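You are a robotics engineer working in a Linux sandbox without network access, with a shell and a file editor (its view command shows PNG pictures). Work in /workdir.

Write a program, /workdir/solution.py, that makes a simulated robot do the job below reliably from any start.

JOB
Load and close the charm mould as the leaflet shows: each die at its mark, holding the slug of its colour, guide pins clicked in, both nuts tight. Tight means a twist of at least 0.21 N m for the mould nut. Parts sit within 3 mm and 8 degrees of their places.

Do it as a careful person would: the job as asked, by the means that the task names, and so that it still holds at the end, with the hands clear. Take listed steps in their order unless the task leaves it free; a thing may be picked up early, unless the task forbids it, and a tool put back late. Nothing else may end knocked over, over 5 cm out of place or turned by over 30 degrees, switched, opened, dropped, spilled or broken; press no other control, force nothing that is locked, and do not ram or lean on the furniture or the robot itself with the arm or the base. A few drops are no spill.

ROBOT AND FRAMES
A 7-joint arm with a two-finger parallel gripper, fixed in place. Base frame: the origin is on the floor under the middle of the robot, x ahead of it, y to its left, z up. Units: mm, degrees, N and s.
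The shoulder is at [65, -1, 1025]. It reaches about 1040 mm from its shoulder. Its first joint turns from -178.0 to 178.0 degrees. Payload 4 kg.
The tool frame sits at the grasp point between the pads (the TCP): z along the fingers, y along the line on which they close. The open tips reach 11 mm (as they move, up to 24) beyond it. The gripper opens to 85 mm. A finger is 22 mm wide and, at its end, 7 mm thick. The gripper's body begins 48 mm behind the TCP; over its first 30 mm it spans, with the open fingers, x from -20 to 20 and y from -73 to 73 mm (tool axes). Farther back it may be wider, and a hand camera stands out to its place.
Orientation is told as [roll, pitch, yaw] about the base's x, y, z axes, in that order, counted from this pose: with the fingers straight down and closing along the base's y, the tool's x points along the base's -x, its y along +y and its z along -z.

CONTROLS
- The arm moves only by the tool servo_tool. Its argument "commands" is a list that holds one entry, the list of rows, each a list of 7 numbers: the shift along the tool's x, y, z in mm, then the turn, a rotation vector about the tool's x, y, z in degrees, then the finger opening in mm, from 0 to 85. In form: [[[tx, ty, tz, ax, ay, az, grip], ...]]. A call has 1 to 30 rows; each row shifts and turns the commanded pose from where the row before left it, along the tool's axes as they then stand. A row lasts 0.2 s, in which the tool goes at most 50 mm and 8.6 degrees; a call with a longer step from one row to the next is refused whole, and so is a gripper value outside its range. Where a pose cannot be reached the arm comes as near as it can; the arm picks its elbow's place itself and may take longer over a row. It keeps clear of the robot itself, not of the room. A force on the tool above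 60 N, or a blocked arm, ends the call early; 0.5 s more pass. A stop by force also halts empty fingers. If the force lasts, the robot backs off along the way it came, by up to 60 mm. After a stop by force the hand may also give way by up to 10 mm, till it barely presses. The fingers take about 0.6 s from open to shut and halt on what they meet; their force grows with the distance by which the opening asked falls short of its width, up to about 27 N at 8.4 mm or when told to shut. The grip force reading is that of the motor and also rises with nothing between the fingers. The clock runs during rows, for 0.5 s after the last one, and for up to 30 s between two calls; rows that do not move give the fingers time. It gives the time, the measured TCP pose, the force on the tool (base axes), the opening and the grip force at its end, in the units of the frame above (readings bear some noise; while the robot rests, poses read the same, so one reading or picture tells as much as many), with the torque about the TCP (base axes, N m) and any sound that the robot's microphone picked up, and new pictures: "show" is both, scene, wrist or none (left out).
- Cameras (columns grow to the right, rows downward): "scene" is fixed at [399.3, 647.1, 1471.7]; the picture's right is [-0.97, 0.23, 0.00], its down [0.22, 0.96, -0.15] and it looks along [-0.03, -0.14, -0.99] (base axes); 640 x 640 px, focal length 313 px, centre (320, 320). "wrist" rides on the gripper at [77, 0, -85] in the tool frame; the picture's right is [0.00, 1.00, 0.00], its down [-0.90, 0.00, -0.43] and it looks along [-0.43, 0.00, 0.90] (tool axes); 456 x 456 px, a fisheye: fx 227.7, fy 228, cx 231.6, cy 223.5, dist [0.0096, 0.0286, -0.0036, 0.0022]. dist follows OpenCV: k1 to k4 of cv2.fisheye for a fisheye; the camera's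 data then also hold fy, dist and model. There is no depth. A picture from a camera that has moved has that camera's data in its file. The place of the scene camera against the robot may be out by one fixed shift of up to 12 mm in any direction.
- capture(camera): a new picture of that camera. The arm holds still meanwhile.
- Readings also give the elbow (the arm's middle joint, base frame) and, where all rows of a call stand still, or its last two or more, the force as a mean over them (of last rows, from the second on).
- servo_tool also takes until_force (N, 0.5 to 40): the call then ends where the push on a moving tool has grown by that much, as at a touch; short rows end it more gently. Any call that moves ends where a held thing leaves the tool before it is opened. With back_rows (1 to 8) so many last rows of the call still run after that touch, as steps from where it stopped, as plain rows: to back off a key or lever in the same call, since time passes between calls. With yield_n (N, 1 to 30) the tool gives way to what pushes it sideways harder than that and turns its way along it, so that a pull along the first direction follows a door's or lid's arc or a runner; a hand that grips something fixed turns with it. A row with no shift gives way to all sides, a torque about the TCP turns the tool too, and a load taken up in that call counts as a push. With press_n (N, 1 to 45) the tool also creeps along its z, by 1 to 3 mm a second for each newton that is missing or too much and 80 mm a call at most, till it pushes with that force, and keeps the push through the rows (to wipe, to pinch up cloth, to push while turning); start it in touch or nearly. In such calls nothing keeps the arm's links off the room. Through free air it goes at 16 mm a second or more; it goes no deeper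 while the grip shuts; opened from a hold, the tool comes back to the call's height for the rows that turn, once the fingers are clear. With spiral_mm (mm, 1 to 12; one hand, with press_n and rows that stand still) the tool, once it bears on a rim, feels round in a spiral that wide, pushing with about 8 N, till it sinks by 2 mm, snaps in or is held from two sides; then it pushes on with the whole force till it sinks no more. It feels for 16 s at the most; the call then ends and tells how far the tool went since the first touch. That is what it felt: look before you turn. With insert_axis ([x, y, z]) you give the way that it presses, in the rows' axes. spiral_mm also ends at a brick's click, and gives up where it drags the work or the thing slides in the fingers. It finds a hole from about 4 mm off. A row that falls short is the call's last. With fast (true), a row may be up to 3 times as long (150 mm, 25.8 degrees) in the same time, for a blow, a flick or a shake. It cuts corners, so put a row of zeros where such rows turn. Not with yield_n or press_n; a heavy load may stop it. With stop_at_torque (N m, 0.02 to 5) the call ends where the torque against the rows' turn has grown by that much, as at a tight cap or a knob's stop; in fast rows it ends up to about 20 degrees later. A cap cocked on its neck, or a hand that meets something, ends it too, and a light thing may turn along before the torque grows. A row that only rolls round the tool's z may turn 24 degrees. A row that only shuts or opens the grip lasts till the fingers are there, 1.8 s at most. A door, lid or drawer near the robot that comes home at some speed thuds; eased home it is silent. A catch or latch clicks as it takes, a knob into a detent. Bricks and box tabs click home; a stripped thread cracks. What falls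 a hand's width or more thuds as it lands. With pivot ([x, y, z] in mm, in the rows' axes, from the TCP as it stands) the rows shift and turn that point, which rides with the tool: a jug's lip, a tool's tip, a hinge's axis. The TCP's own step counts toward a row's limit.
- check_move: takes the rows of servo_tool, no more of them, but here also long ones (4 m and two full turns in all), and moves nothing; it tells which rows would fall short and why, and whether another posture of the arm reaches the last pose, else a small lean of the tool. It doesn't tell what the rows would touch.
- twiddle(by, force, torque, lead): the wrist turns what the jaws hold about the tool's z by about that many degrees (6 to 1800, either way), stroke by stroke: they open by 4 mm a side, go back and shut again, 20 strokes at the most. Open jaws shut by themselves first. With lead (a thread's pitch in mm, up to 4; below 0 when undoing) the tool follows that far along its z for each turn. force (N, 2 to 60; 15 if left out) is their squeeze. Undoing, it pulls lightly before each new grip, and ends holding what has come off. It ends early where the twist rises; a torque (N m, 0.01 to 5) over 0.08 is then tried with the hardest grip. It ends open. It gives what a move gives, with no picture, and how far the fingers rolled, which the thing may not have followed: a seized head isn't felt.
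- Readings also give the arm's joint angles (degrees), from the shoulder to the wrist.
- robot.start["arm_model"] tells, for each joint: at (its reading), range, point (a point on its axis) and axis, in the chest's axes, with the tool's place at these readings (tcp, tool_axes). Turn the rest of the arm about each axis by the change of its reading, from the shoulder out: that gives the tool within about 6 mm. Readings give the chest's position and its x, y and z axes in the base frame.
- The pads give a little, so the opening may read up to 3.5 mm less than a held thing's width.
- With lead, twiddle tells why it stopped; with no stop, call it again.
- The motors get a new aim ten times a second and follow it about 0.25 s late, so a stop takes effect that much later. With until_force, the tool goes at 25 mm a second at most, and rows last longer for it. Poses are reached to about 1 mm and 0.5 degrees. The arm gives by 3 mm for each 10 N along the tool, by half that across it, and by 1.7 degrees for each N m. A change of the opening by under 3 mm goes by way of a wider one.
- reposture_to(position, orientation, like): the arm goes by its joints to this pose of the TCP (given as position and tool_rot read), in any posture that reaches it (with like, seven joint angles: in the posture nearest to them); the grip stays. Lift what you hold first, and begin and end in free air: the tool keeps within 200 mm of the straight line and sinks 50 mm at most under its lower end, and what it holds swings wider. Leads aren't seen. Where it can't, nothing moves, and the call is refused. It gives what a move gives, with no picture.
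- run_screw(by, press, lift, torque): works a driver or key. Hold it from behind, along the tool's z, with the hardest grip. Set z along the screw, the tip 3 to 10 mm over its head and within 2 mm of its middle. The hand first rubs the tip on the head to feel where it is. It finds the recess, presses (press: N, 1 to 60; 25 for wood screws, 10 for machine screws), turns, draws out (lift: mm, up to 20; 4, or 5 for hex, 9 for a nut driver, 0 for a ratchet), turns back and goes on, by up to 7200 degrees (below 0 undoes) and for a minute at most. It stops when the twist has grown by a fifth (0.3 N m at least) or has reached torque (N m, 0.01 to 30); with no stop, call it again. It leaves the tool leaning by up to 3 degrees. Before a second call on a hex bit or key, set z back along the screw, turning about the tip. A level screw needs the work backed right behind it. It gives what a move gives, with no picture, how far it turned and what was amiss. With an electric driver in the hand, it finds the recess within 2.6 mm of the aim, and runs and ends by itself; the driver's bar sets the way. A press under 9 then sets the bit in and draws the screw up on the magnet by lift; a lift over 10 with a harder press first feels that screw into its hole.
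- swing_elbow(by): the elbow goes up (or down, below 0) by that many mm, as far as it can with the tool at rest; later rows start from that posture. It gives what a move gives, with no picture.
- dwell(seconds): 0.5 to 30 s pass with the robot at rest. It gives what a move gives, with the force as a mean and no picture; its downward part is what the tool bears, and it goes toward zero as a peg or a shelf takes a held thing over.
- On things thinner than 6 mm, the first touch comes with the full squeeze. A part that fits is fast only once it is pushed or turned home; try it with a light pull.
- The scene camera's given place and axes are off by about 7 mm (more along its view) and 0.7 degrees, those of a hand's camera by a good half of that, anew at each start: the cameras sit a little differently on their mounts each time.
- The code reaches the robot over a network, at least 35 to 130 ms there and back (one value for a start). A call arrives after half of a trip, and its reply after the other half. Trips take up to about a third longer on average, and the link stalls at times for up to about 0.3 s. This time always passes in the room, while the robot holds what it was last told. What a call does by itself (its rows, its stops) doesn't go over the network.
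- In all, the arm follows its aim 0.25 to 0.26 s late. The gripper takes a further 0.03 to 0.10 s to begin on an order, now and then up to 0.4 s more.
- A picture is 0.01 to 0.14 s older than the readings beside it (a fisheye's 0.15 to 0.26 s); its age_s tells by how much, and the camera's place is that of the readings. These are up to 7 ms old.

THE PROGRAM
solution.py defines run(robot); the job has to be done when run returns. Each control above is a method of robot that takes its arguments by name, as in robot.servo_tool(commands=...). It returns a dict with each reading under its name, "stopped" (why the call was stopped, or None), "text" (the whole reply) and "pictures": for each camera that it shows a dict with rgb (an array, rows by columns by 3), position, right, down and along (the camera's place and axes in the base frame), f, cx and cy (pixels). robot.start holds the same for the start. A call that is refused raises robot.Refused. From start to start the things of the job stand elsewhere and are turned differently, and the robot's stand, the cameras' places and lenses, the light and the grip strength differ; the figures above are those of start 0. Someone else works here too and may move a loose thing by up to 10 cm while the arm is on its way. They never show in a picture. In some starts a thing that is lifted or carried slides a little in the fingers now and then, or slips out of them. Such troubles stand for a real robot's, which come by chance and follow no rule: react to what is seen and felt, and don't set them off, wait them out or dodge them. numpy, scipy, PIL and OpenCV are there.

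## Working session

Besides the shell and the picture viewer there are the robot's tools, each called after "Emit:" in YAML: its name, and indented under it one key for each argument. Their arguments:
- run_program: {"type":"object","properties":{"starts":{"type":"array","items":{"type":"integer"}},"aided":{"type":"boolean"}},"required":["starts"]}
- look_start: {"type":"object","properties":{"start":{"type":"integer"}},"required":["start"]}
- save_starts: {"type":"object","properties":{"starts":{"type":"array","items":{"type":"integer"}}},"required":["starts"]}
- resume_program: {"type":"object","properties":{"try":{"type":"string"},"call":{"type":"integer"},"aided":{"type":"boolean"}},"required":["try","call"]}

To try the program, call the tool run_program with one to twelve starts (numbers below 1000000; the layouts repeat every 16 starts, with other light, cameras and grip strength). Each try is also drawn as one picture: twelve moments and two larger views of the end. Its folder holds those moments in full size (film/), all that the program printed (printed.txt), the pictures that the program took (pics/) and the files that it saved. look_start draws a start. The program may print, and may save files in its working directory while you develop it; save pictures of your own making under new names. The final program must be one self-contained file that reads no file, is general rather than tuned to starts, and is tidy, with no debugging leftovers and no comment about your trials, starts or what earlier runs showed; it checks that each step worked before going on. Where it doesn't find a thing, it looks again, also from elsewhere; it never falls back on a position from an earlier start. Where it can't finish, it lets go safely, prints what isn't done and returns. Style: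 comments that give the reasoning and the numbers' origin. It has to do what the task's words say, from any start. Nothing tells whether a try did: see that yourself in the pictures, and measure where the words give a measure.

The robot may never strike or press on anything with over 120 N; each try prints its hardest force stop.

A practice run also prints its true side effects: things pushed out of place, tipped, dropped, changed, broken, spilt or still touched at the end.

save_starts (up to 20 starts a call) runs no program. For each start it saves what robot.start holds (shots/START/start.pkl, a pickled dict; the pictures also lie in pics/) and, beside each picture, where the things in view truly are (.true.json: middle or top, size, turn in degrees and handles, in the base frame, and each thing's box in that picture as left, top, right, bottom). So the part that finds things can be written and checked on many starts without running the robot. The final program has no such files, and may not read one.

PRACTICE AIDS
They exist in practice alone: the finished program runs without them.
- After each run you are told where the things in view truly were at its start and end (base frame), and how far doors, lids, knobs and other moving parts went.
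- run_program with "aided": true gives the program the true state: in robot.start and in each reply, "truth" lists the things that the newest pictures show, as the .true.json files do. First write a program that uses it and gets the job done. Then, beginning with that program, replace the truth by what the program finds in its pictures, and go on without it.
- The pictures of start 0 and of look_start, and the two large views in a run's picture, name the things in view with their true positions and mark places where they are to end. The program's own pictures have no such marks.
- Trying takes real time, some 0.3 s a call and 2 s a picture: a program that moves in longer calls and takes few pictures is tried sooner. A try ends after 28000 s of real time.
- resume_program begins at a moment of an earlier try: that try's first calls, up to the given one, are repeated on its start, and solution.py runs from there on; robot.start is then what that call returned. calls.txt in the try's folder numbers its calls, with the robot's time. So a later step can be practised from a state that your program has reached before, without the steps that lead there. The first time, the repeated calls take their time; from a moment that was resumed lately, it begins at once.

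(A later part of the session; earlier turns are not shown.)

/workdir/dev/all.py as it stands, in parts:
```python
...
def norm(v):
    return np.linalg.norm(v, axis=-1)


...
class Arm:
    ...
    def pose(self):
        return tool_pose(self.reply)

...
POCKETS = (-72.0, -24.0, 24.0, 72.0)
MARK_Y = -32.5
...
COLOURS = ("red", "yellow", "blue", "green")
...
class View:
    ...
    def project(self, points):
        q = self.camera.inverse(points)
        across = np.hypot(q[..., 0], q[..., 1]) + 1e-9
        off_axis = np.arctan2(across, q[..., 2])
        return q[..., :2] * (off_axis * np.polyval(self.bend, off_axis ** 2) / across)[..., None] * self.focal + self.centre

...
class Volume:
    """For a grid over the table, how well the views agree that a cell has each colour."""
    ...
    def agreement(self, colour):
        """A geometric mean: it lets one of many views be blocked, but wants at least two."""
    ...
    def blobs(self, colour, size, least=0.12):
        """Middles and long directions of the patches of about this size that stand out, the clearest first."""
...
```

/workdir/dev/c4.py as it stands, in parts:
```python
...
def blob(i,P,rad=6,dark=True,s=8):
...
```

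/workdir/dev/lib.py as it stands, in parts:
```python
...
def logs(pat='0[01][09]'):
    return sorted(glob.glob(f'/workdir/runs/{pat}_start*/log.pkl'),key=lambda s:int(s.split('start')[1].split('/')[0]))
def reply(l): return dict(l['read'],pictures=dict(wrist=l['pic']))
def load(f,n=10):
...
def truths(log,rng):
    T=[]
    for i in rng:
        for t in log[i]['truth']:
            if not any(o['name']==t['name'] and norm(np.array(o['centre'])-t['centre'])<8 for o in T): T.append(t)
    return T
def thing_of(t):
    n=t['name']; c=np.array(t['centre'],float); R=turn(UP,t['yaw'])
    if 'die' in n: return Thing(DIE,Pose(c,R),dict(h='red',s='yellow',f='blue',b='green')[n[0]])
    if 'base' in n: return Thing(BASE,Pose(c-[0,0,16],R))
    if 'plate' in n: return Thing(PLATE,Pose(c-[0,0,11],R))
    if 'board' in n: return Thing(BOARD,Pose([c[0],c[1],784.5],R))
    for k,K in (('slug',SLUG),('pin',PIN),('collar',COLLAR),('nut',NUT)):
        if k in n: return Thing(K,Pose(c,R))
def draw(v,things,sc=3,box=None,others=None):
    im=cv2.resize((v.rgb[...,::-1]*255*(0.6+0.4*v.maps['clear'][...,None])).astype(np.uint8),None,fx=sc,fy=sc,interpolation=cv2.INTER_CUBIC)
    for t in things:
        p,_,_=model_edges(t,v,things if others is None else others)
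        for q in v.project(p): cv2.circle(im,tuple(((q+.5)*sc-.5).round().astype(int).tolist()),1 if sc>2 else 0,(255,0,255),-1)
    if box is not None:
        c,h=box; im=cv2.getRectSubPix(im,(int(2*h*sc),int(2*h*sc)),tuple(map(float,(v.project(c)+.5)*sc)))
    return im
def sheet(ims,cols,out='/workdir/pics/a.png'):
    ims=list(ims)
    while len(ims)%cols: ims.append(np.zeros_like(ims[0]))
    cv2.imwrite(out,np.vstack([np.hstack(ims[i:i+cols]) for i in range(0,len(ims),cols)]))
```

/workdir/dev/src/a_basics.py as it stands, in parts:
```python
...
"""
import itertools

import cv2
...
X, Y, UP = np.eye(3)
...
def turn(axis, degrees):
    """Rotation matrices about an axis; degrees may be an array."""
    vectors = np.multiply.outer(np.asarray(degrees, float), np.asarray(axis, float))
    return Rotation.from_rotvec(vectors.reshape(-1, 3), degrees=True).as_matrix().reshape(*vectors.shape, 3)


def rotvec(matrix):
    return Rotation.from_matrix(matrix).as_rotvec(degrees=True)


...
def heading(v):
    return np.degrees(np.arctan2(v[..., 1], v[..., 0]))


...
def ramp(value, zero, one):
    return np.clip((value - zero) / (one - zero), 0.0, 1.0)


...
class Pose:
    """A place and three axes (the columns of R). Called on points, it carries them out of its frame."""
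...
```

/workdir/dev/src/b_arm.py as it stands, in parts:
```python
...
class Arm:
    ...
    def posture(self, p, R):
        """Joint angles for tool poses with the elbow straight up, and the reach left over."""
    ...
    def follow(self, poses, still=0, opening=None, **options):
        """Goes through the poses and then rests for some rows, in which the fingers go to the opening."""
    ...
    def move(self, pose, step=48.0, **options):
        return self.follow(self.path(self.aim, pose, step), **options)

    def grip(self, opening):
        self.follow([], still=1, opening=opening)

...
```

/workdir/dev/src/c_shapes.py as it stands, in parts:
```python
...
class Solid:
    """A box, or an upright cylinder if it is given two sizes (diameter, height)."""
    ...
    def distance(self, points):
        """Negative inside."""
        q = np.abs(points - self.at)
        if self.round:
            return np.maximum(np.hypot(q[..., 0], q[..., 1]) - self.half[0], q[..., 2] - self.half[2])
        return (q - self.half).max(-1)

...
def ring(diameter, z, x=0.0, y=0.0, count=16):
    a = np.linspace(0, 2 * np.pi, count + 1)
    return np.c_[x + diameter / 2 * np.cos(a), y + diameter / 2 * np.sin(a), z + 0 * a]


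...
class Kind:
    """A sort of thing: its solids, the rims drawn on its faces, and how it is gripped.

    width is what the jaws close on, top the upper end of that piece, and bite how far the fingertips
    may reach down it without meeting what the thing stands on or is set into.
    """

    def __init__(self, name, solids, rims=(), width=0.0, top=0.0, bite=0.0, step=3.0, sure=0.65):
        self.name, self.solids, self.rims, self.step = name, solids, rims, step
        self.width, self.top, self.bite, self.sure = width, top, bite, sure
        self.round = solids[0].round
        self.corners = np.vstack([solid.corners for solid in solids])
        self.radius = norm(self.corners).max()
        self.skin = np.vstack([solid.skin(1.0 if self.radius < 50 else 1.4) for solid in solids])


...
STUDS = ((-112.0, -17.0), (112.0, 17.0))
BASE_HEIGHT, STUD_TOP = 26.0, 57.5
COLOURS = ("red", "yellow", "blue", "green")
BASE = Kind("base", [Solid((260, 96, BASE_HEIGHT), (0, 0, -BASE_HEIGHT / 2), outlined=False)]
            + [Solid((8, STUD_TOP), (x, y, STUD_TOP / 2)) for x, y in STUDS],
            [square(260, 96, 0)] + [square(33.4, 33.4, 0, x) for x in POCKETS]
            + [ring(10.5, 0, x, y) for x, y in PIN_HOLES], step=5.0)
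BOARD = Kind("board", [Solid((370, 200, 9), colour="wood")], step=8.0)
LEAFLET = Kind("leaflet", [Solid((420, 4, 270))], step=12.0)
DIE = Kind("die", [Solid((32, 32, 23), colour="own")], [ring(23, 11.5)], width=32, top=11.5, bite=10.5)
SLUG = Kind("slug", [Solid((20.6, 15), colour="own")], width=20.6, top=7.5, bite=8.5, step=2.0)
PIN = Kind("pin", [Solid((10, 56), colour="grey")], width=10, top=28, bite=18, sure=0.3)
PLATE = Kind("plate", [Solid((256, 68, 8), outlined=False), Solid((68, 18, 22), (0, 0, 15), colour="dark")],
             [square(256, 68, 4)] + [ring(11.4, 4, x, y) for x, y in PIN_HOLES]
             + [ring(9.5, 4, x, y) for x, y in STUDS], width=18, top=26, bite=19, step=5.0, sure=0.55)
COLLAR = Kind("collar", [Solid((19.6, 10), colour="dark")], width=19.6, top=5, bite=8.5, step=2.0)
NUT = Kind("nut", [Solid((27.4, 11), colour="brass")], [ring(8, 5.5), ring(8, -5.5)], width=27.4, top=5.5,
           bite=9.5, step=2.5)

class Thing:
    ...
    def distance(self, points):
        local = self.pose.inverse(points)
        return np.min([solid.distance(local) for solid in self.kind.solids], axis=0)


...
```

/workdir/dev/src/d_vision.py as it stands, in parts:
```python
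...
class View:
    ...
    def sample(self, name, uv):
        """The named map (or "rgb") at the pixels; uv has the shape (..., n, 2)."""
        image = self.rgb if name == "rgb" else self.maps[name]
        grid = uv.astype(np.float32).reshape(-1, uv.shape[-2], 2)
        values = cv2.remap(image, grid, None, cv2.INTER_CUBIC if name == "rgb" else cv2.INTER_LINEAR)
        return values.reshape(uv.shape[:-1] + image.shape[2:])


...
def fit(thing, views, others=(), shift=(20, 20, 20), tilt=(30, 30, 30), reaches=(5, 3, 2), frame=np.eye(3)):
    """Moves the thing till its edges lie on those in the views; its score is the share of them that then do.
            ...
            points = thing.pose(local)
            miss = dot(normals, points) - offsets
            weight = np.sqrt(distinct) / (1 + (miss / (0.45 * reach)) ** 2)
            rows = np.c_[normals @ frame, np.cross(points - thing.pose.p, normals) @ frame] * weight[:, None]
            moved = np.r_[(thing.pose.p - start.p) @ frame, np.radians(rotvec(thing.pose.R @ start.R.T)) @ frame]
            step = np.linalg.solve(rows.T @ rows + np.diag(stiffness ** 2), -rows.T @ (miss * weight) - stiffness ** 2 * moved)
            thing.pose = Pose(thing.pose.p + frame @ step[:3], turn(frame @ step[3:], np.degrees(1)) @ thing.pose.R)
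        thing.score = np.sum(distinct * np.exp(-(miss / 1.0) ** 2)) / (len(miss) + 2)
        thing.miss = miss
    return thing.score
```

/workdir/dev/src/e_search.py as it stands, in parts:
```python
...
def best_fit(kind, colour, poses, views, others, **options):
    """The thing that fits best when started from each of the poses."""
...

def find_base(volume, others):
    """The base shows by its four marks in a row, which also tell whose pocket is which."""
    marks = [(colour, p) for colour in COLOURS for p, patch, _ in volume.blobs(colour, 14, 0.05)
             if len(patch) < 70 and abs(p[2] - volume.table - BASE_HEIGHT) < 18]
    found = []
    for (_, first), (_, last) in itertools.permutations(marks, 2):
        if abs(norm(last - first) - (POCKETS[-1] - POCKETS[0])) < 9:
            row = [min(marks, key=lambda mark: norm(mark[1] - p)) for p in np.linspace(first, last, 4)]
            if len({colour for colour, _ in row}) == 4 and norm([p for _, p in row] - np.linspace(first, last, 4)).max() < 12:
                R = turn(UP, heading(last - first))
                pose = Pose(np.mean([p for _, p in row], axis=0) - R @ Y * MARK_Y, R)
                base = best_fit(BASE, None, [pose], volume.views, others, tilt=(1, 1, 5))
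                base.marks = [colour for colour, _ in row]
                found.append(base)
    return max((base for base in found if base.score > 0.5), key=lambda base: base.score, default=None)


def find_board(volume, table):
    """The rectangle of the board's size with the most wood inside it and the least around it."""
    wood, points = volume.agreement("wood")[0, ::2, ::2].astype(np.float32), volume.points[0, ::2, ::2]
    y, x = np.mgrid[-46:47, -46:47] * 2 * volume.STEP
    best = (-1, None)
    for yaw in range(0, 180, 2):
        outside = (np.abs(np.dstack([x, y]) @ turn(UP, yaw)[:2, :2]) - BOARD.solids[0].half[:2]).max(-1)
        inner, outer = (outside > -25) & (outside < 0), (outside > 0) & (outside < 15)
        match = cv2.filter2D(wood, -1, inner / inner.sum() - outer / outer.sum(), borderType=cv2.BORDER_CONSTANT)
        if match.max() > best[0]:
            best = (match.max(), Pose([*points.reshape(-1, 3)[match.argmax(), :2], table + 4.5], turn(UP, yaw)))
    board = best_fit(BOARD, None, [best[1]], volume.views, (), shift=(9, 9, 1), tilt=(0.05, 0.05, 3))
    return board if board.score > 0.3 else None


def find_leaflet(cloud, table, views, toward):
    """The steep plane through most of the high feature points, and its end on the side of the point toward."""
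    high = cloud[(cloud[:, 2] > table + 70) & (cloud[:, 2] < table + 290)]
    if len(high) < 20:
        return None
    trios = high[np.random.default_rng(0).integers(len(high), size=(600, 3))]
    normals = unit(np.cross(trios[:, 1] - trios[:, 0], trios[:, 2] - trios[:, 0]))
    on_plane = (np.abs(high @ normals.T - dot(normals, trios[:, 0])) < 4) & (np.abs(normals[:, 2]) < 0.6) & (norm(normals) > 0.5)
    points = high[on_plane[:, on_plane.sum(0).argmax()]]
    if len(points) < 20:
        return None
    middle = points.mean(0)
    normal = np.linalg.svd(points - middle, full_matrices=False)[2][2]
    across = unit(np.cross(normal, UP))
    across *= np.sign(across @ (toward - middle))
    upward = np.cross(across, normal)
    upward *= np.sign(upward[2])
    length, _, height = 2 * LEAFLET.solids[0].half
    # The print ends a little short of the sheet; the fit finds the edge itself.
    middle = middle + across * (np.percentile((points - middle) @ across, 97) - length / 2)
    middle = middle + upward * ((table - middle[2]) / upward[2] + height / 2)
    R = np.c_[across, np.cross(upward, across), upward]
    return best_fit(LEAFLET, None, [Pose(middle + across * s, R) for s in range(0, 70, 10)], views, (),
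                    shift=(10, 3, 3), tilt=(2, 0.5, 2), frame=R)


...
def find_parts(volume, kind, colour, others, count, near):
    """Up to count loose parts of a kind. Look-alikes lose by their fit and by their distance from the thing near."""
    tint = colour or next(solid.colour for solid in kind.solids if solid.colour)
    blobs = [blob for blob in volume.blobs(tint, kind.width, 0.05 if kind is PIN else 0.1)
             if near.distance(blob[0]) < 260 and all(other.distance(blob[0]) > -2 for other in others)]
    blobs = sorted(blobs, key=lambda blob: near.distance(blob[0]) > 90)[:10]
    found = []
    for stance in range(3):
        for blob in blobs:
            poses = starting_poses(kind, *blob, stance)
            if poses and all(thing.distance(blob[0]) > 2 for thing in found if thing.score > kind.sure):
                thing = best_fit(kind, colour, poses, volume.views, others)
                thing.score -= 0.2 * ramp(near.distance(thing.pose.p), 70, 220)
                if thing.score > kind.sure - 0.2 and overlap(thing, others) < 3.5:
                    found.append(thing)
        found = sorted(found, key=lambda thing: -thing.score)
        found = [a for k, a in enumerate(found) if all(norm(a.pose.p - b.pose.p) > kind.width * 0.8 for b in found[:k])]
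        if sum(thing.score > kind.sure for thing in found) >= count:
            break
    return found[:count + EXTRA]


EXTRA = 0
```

```bash
cd /workdir/dev; cat > g2.py <<'E'
from lib import *
ims=[]
for f in logs('011'):
    log,V,m,cloud=load(f,11); T=truths(log,range(1,8)); b=[thing_of(t) for t in T if 'base' in t['name']][0]
    V=V[1:11]
    z=cloud[:,2]; z=z[abs(z-np.median(z))<45]; table=np.percentile(z,20)
    vol=Volume(V,b.pose.p[:2]-200,b.pose.p[:2]+200,table)
    s=f[13:25]+f' {table:.0f}'
    row=[]
    for c,x in zip(COLOURS,POCKETS):
        p=b.pose([x,MARK_Y,0]); B=vol.blobs(c,14,0.02); B=[q for q in B if norm(q[0]-p)<14]
        s+=f' |{c} '+' '.join(f'{(q[0]-p).round()} {len(q[1])}' for q in B)+f' {vol.agreement(c)[norm(vol.points-p)<6].max():.2f}'
    print(s)
    v=sorted(V,key=lambda v:norm(v.project(b.pose.p)-v.centre))[:3]
    ims+=[draw(x,[],2,(b.pose.p,70)) for x in v]
sheet(ims,6)
E
python3 g2.py
```

```text
/011_start16 783 |red [-0. -4.  6.] 6 0.42 |yellow [-1. -2.  6.] 7 0.21 |blue [-0.  1. -2.] 22 1.00 |green [-1.  0. -2.] 16 0.84
/011_start18 781 |red [ 1. -3.  4.] 11 0.49 |yellow [ 0. -3.  4.] 5 0.35 |blue [-0. -2.  4.] 23 0.96 |green [ 2. -1.  4.] 19 0.79
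/011_start19 782 |red [ 1.  1. -3.] 15 0.45 |yellow [-0.  2. -3.] 7 0.43 |blue [ 1.  3. -3.] 27 1.00 |green [-0.  1. -3.] 17 0.82
/011_start20 784 |red [-0.  2. -1.] 24 0.29 |yellow [-0. -3.  7.] 10 0.21 |blue [-3.  1. -1.] 30 0.63 |green [-0. -1. -1.] 28 0.37
/011_start21 781 |red [-1.  2. -4.] 14 0.56 |yellow [-1. -3.  4.] 8 0.42 |blue [ 2. -3.  4.] 25 0.99 |green  0.51
/011_start23 781 |red [-0. -3.  4.] 10 0.55 |yellow [-1. -2.  4.] 4 0.35 |blue [ 0.  2. -4.] 27 1.00 |green [-1.  1. -4.] 23 0.44
/011_start26 781 |red [-0.  1.  4.] 17 0.56 |yellow [ 0.  0. -4.] 10 0.36 |blue [ 1. -1. -4.] 29 1.00 |green [-1.  1. -4.] 17 0.66
/011_start28 785 |red [1. 2. 0.] 19 0.78 |yellow [-0.  0.  0.] 8 0.60 |blue [ 0. -1.  0.] 28 1.00 |green [-1. -0.  0.] 15 1.00
```

View /workdir/pics/a.png

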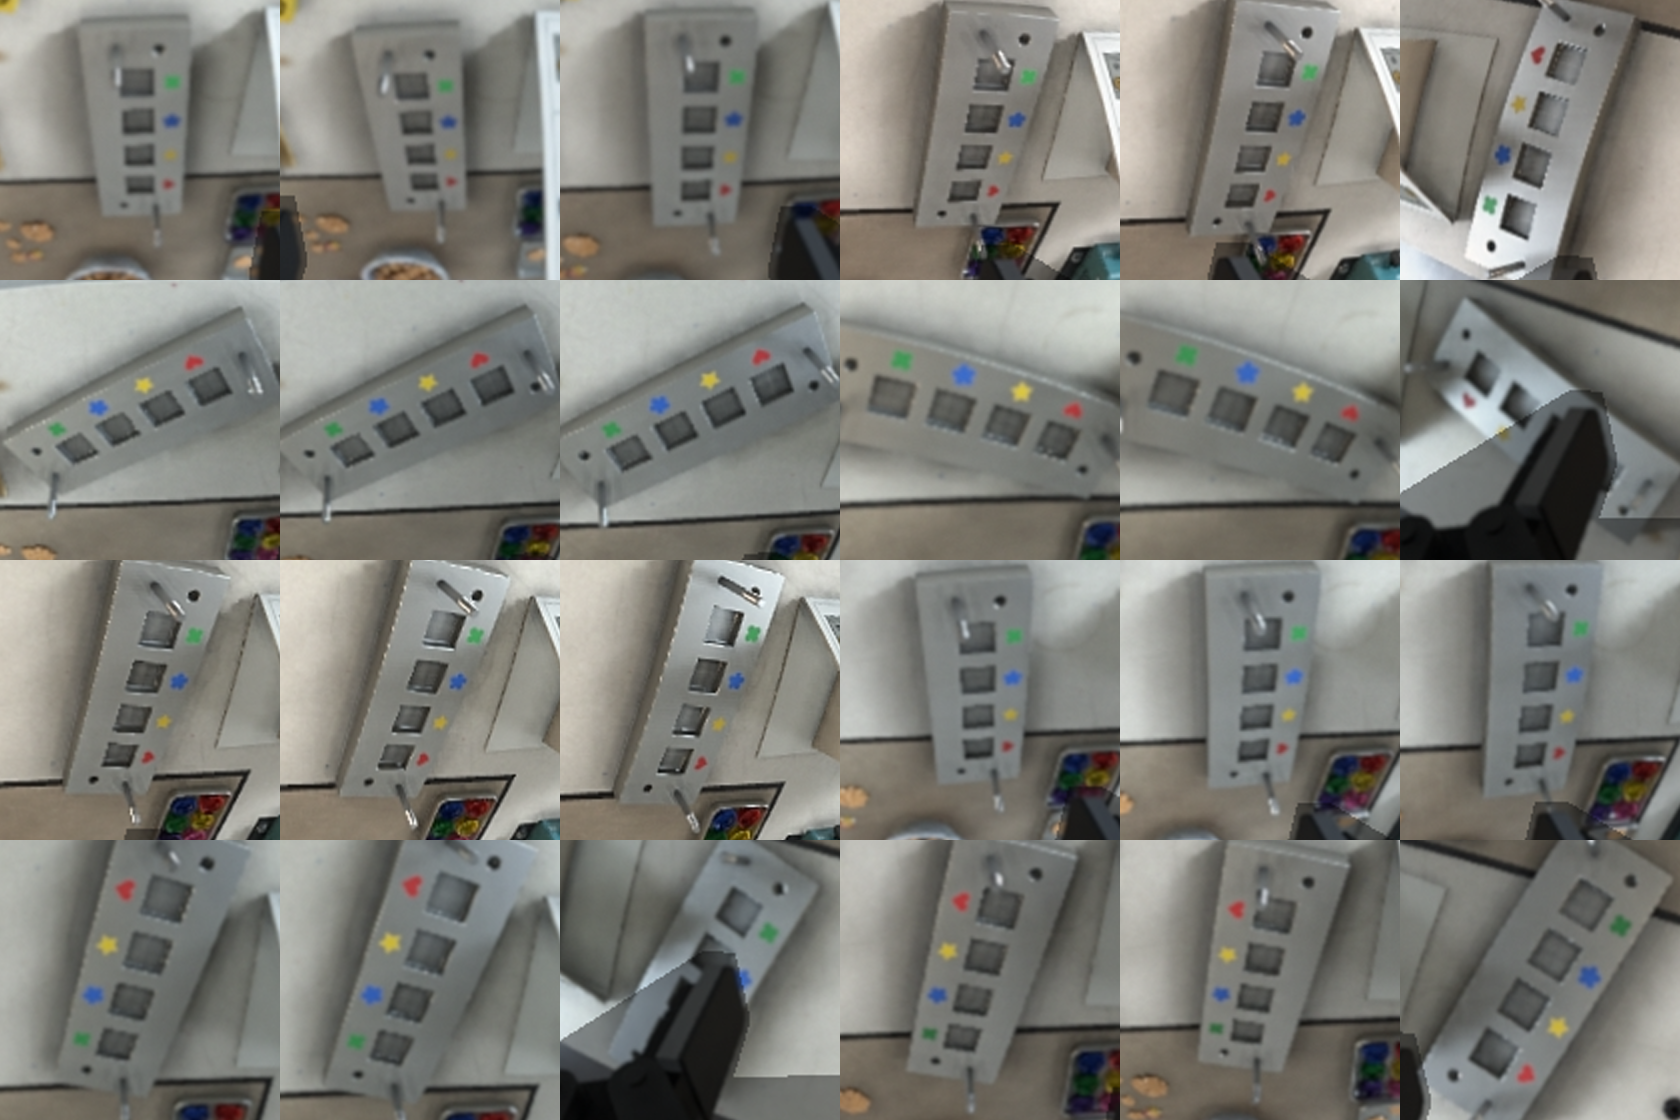

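```bash
cd /workdir/dev; cat > g3.py <<'E'
from lib import *
ims=[]
for f in logs()[0:8]:
    log,V,m,cloud=load(f,10); T=truths(log,range(1,8)); P=[thing_of(t) for t in T if 'pin' in t['name']]
    hv=[v for l,v in zip(log,V) if l['tag']=='pin']
    c=P[0].pose.p
    v=sorted(V[1:8],key=lambda v:norm(v.camera.p-c))[:2]+sorted(hv,key=lambda v:norm(v.tool.p-c))[:1]
    ims+=[draw(x,[],2.5,(c,55)) for x in v]
sheet(ims,6)
E
python3 g3.py
```

```text
(no output)
```

View /workdir/pics/a.png

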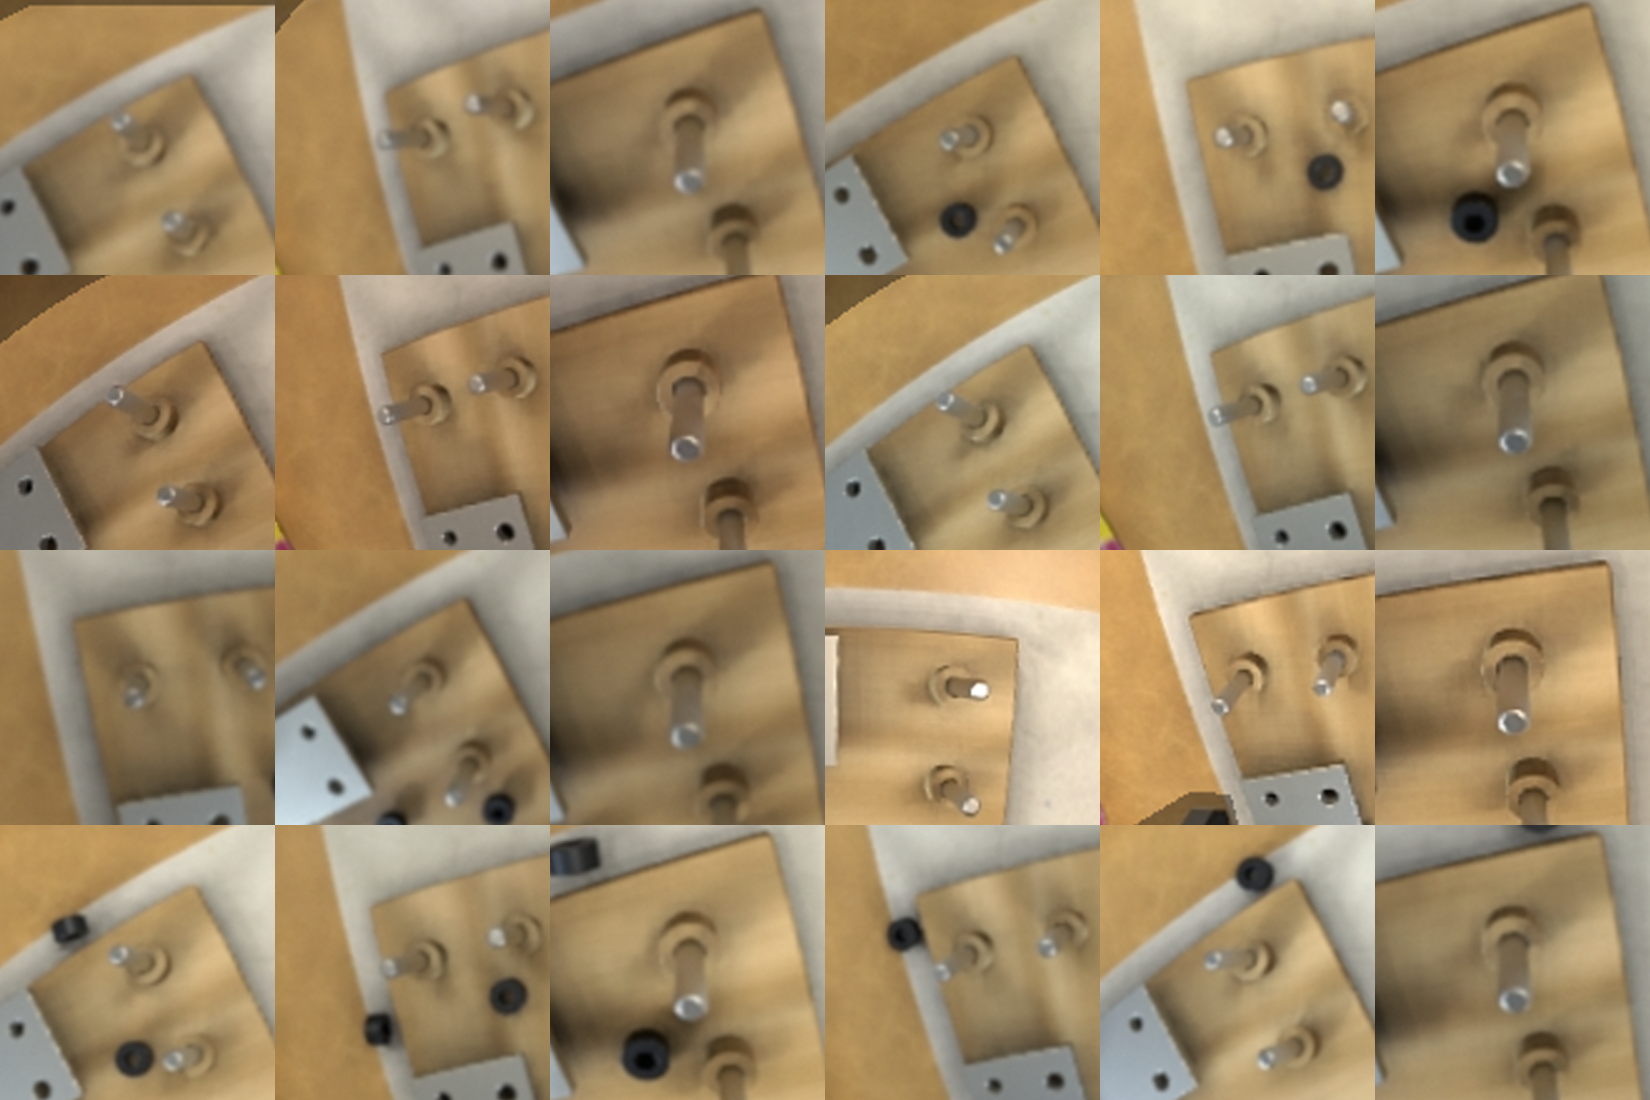

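```bash
cd /workdir/dev; python3 - <<'E'
import re
p='src/a_basics.py'; s=open(p).read()
s=s.replace("import itertools\n","import functools\nimport itertools\n"); open(p,'w').write(s)

p='src/b_arm.py'; s=open(p).read()
a=s.index("    def grip(self, opening):")
s=s[:a]+'''    def shift(self, by, step=48.0, **options):
        return self.move(self.aim + by, step, **options)

    def grip(self, opening):
        self.follow([], still=1, opening=opening)

    def settle(self, goal, within=0.25):
        """Goes to the pose and works off the joints' stick and slip, about 0.7 mm, by the measured pose."""
        self.move(goal, step=20, still=1)
        for _ in range(5):
            now = self.pose
            off, twist = goal.p - now.p, goal.R @ now.R.T
            if norm(off[:2]) < within and norm(rotvec(twist)) < 0.3:
                break
            self.move(Pose(self.aim.p + 0.8 * off, turn(rotvec(twist), 0.8) @ self.aim.R), still=1)

    def square_elbow(self):
        """Turning the hand lets the elbow creep sideways, toward the post on the robot's stand."""
        pose, swivel = self.pose, self.reply["joint angles"][2]
        if -40 < swivel < 22:
            return
        try:
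            self.reply = self.robot.reposture_to(position=self.reply["position"], orientation=self.reply["tool_rot"],
                                                 like=self.posture(pose.p, pose.R)[0].tolist())
        except self.robot.Refused:
            return
        self.aim = self.pose


'''
open(p,'w').write(s)

p='src/c_shapes.py'; s=open(p).read()
s=s.replace('''    may reach down it without meeting what the thing stands on or is set into.
''','''    may reach down it without meeting what the thing stands on or is set into. seat is its height over
    the base's top face when it is home, and depth how far it sinks from the first touch to there.
''')
s=s.replace("width=0.0, top=0.0, bite=0.0, step=3.0, sure=0.65):","width=0.0, top=0.0, bite=0.0, seat=0.0, depth=0.0, step=3.0, sure=0.65):")
s=s.replace("self.width, self.top, self.bite, self.sure = width, top, bite, sure","self.width, self.top, self.bite, self.seat, self.depth, self.sure = width, top, bite, seat, depth, sure")
s=s.replace('''BOARD = Kind("board", [Solid((370, 200, 9), colour="wood")], step=8.0)''','''BOARD = Kind("board", [Solid((370, 200, 9), colour="wood")]
             + [Solid((19, 14), (x, y, 11.5), outlined=False) for x, y in SOCKETS], step=8.0)''')
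s=s.replace("BASE_HEIGHT, STUD_TOP =","SOCKETS = ((145.0, 70.0), (145.0, 15.0))\nBASE_HEIGHT, STUD_TOP =")
s=s.replace("top=11.5, bite=10.5)","top=11.5, bite=10.5,\n           seat=1.0, depth=10.5)")
s=s.replace("top=7.5, bite=8.5, step","top=7.5, bite=8.5, seat=15.0, depth=5.0, step")
s=s.replace("top=28, bite=18, sure=0.3","top=28, bite=20, seat=18.0, depth=10.0, sure=0.3")
s=s.replace("top=26, bite=19, step=5.0,","top=26, bite=19, seat=26.5, depth=35.0,\n             step=5.0,")
s=s.replace("top=5, bite=8.5, step=2.0","top=5, bite=8.5, seat=35.5, depth=27.0, step=2.0")
s=s.replace("bite=9.5, step=2.5","bite=9.5, seat=53.5, depth=9.5, step=2.5")
open(p,'w').write(s)

p='src/d_vision.py'; s=open(p).read()
s=s.replace("        thing.miss = miss\n","")
open(p,'w').write(s)

p='src/e_search.py'; s=open(p).read()
a=s.index("def find_base("); b=s.index("def find_board(")
s=s[:a]+'''def find_base(volume):
    """The base shows by its marks in a row, of which one may be missed; they also tell whose pocket is which."""
    marks = [(colour, p) for colour in COLOURS for p, patch, _ in volume.blobs(colour, 14, 0.02)[:30]
             if len(patch) < 70 and abs(p[2] - volume.table - BASE_HEIGHT) < 18]
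    slots = np.array([[x, MARK_Y, 0] for x in POCKETS])
    guesses = []
    for (_, a), (_, b) in itertools.permutations(marks, 2):
        for i, j in ((0, 3), (0, 2), (1, 3)):
            if abs(norm((b - a)[:2]) - (POCKETS[j] - POCKETS[i])) < 6:
                R = turn(UP, heading(b - a))
                pose = Pose((a + b) / 2 - R @ (slots[i] + slots[j]) / 2, R)
                votes = len({colour for colour, p in marks if norm((pose(slots) - p) * [1, 1, 0.5]).min() < 7})
                if votes >= 3:
                    guesses.append((votes, pose))
    found = []
    for _, pose in sorted(guesses, key=lambda guess: -guess[0])[:10]:
        found.append(best_fit(BASE, None, [pose], volume.views, (), tilt=(0.3, 0.3, 5)))
        if found[-1].score > 0.7:
            break
    base = max((base for base in found if base.score > 0.5), key=lambda base: base.score, default=None)
    if base:
        spots = base.pose(slots[:, None] + ring(5, 0, count=6))
        tints = {colour: sum(view.sample(colour, view.project(spots)).mean(1) for view in volume.views) for colour in COLOURS}
        base.marks = max(itertools.permutations(COLOURS), key=lambda order: sum(tints[c][k] for k, c in enumerate(order)))
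    return base


'''+s[b:]
a=s.index("def find_leaflet(")
s=s[:a]+'''def find_racked_pins(board, views):
    """The pins, if they stand in the board's sockets. They also tell which end of the board is which."""
    ends = []
    for yaw in (0, 180):
        turned = Thing(BOARD, board.pose @ Pose((0, 0, 0), turn(UP, yaw)))
        pins = [best_fit(PIN, None, [Pose(turned.pose((x, y, 4.5 + PIN.top)))], views, [turned], shift=(4, 4, 1),
                         tilt=(1, 1, 1)) for x, y in SOCKETS]
        ends.append((sum(pin.score for pin in pins), turned.pose, pins))
    _, board.pose, pins = max(ends, key=lambda end: end[0])
    return [pin for pin in pins if pin.score > PIN.sure]


'''+s[a:]
s=s.replace('''    blobs = [blob for blob in volume.blobs(tint, kind.width, 0.05 if kind is PIN else 0.1)
             if near.distance(blob[0]) < 260 and all(other.distance(blob[0]) > -2 for other in others)]
    blobs = sorted(blobs, key=lambda blob: near.distance(blob[0]) > 90)[:10]''','''
    def remoteness(p):
        return min(thing.distance(p) for thing in near)

    blobs = [blob for blob in volume.blobs(tint, kind.width, 0.05 if kind is PIN else 0.08)
             if remoteness(blob[0]) < 260 and all(other.distance(blob[0]) > -2 for other in others)]
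    blobs = sorted(blobs, key=lambda blob: remoteness(blob[0]) > 90)[:10]''')
s=s.replace("ramp(near.distance(thing.pose.p), 70, 220)","ramp(remoteness(thing.pose.p), 70, 220)")
s=s.replace("from the thing near.","from the things near.")
s=s.replace("    return found[:count + EXTRA]\n\n\nEXTRA = 0\n","    return found[:count]\n\n\n")
open(p,'w').write(s)
E
cat > g4.py <<'E'
from lib import *
for name,solid,rims in [('grey',Solid((10,56),colour='grey'),()),('none',Solid((10,56)),()),('rim',Solid((10,56)),[ring(9.4,28)])]:
    PIN.solids=[solid]; PIN.rims=rims; PIN.sure=0
    out=[];H=[]
    for f in logs()[0:16]:
        log,V,m,cloud=load(f,10); T=truths(log,range(1,8)); P=[thing_of(t) for t in T if 'pin' in t['name']]
        pl=[thing_of(t) for t in T if 'plate' in t['name']][0]
        R=turn(UP,-45); c=pl.pose.p-R@[-45,60,0]; c[2]=784.5
        board=Thing(BOARD,Pose(c,R)); fit(board,V[1:8],shift=(9,9,3),tilt=(.05,.05,3))
        F=find_racked_pins(board,V[1:8])
        wrong=Thing(BOARD,board.pose@Pose((0,0,0),turn(UP,180)))
        W=[best_fit(PIN, None, [Pose(wrong.pose((x, y, 32.5)))], V[1:8], [wrong], shift=(4, 4, 1),tilt=(1, 1, 1)).score for x, y in SOCKETS]
        for p in F:
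            t=min(P,key=lambda t:norm(t.pose.p-p.pose.p)); out.append([*(p.pose.p-t.pose.p),p.score,max(W)])
            hv=min([v for l,v in zip(log,V) if l['tag']=='pin'],key=lambda v:norm(v.tool.p-p.pose.p))
            fit(p,[hv],[board],shift=(3,3,.2),tilt=(.5,.5,1),reaches=(4,2)); H.append([*(p.pose.p-t.pose.p)@hv.tool.R,p.score])
    out=np.array(out);H=np.array(H); print(name,out.mean(0),out.std(0),out[:,3].min(),out[:,4].max(),'hover',H.mean(0),H.std(0),H[:,3].min())
E
python3 g4.py
```

```text
grey [ 0.24 -0.4  -0.57  0.34  0.11] [1.35 0.92 2.88 0.07 0.03] 0.21080990470197547 0.19527046320935026 hover [0.19 0.21 0.57 0.38] [1.29 0.63 2.88 0.07] 0.2700592885936388
none [ 0.17 -0.45 -0.9   0.74  0.29] [1.43 0.99 3.26 0.06 0.08] 0.5672327377776202 0.45873437178111826 hover [0.31 0.21 0.9  0.68] [1.06 0.64 3.26 0.08] 0.5245952508331153
rim [ 0.15 -0.41 -0.38  0.72  0.28] [1.41 0.97 3.22 0.05 0.08] 0.5882249624130256 0.43234868335675763 hover [0.04 0.22 0.38 0.66] [1.13 0.66 3.22 0.07] 0.514271633940425
```

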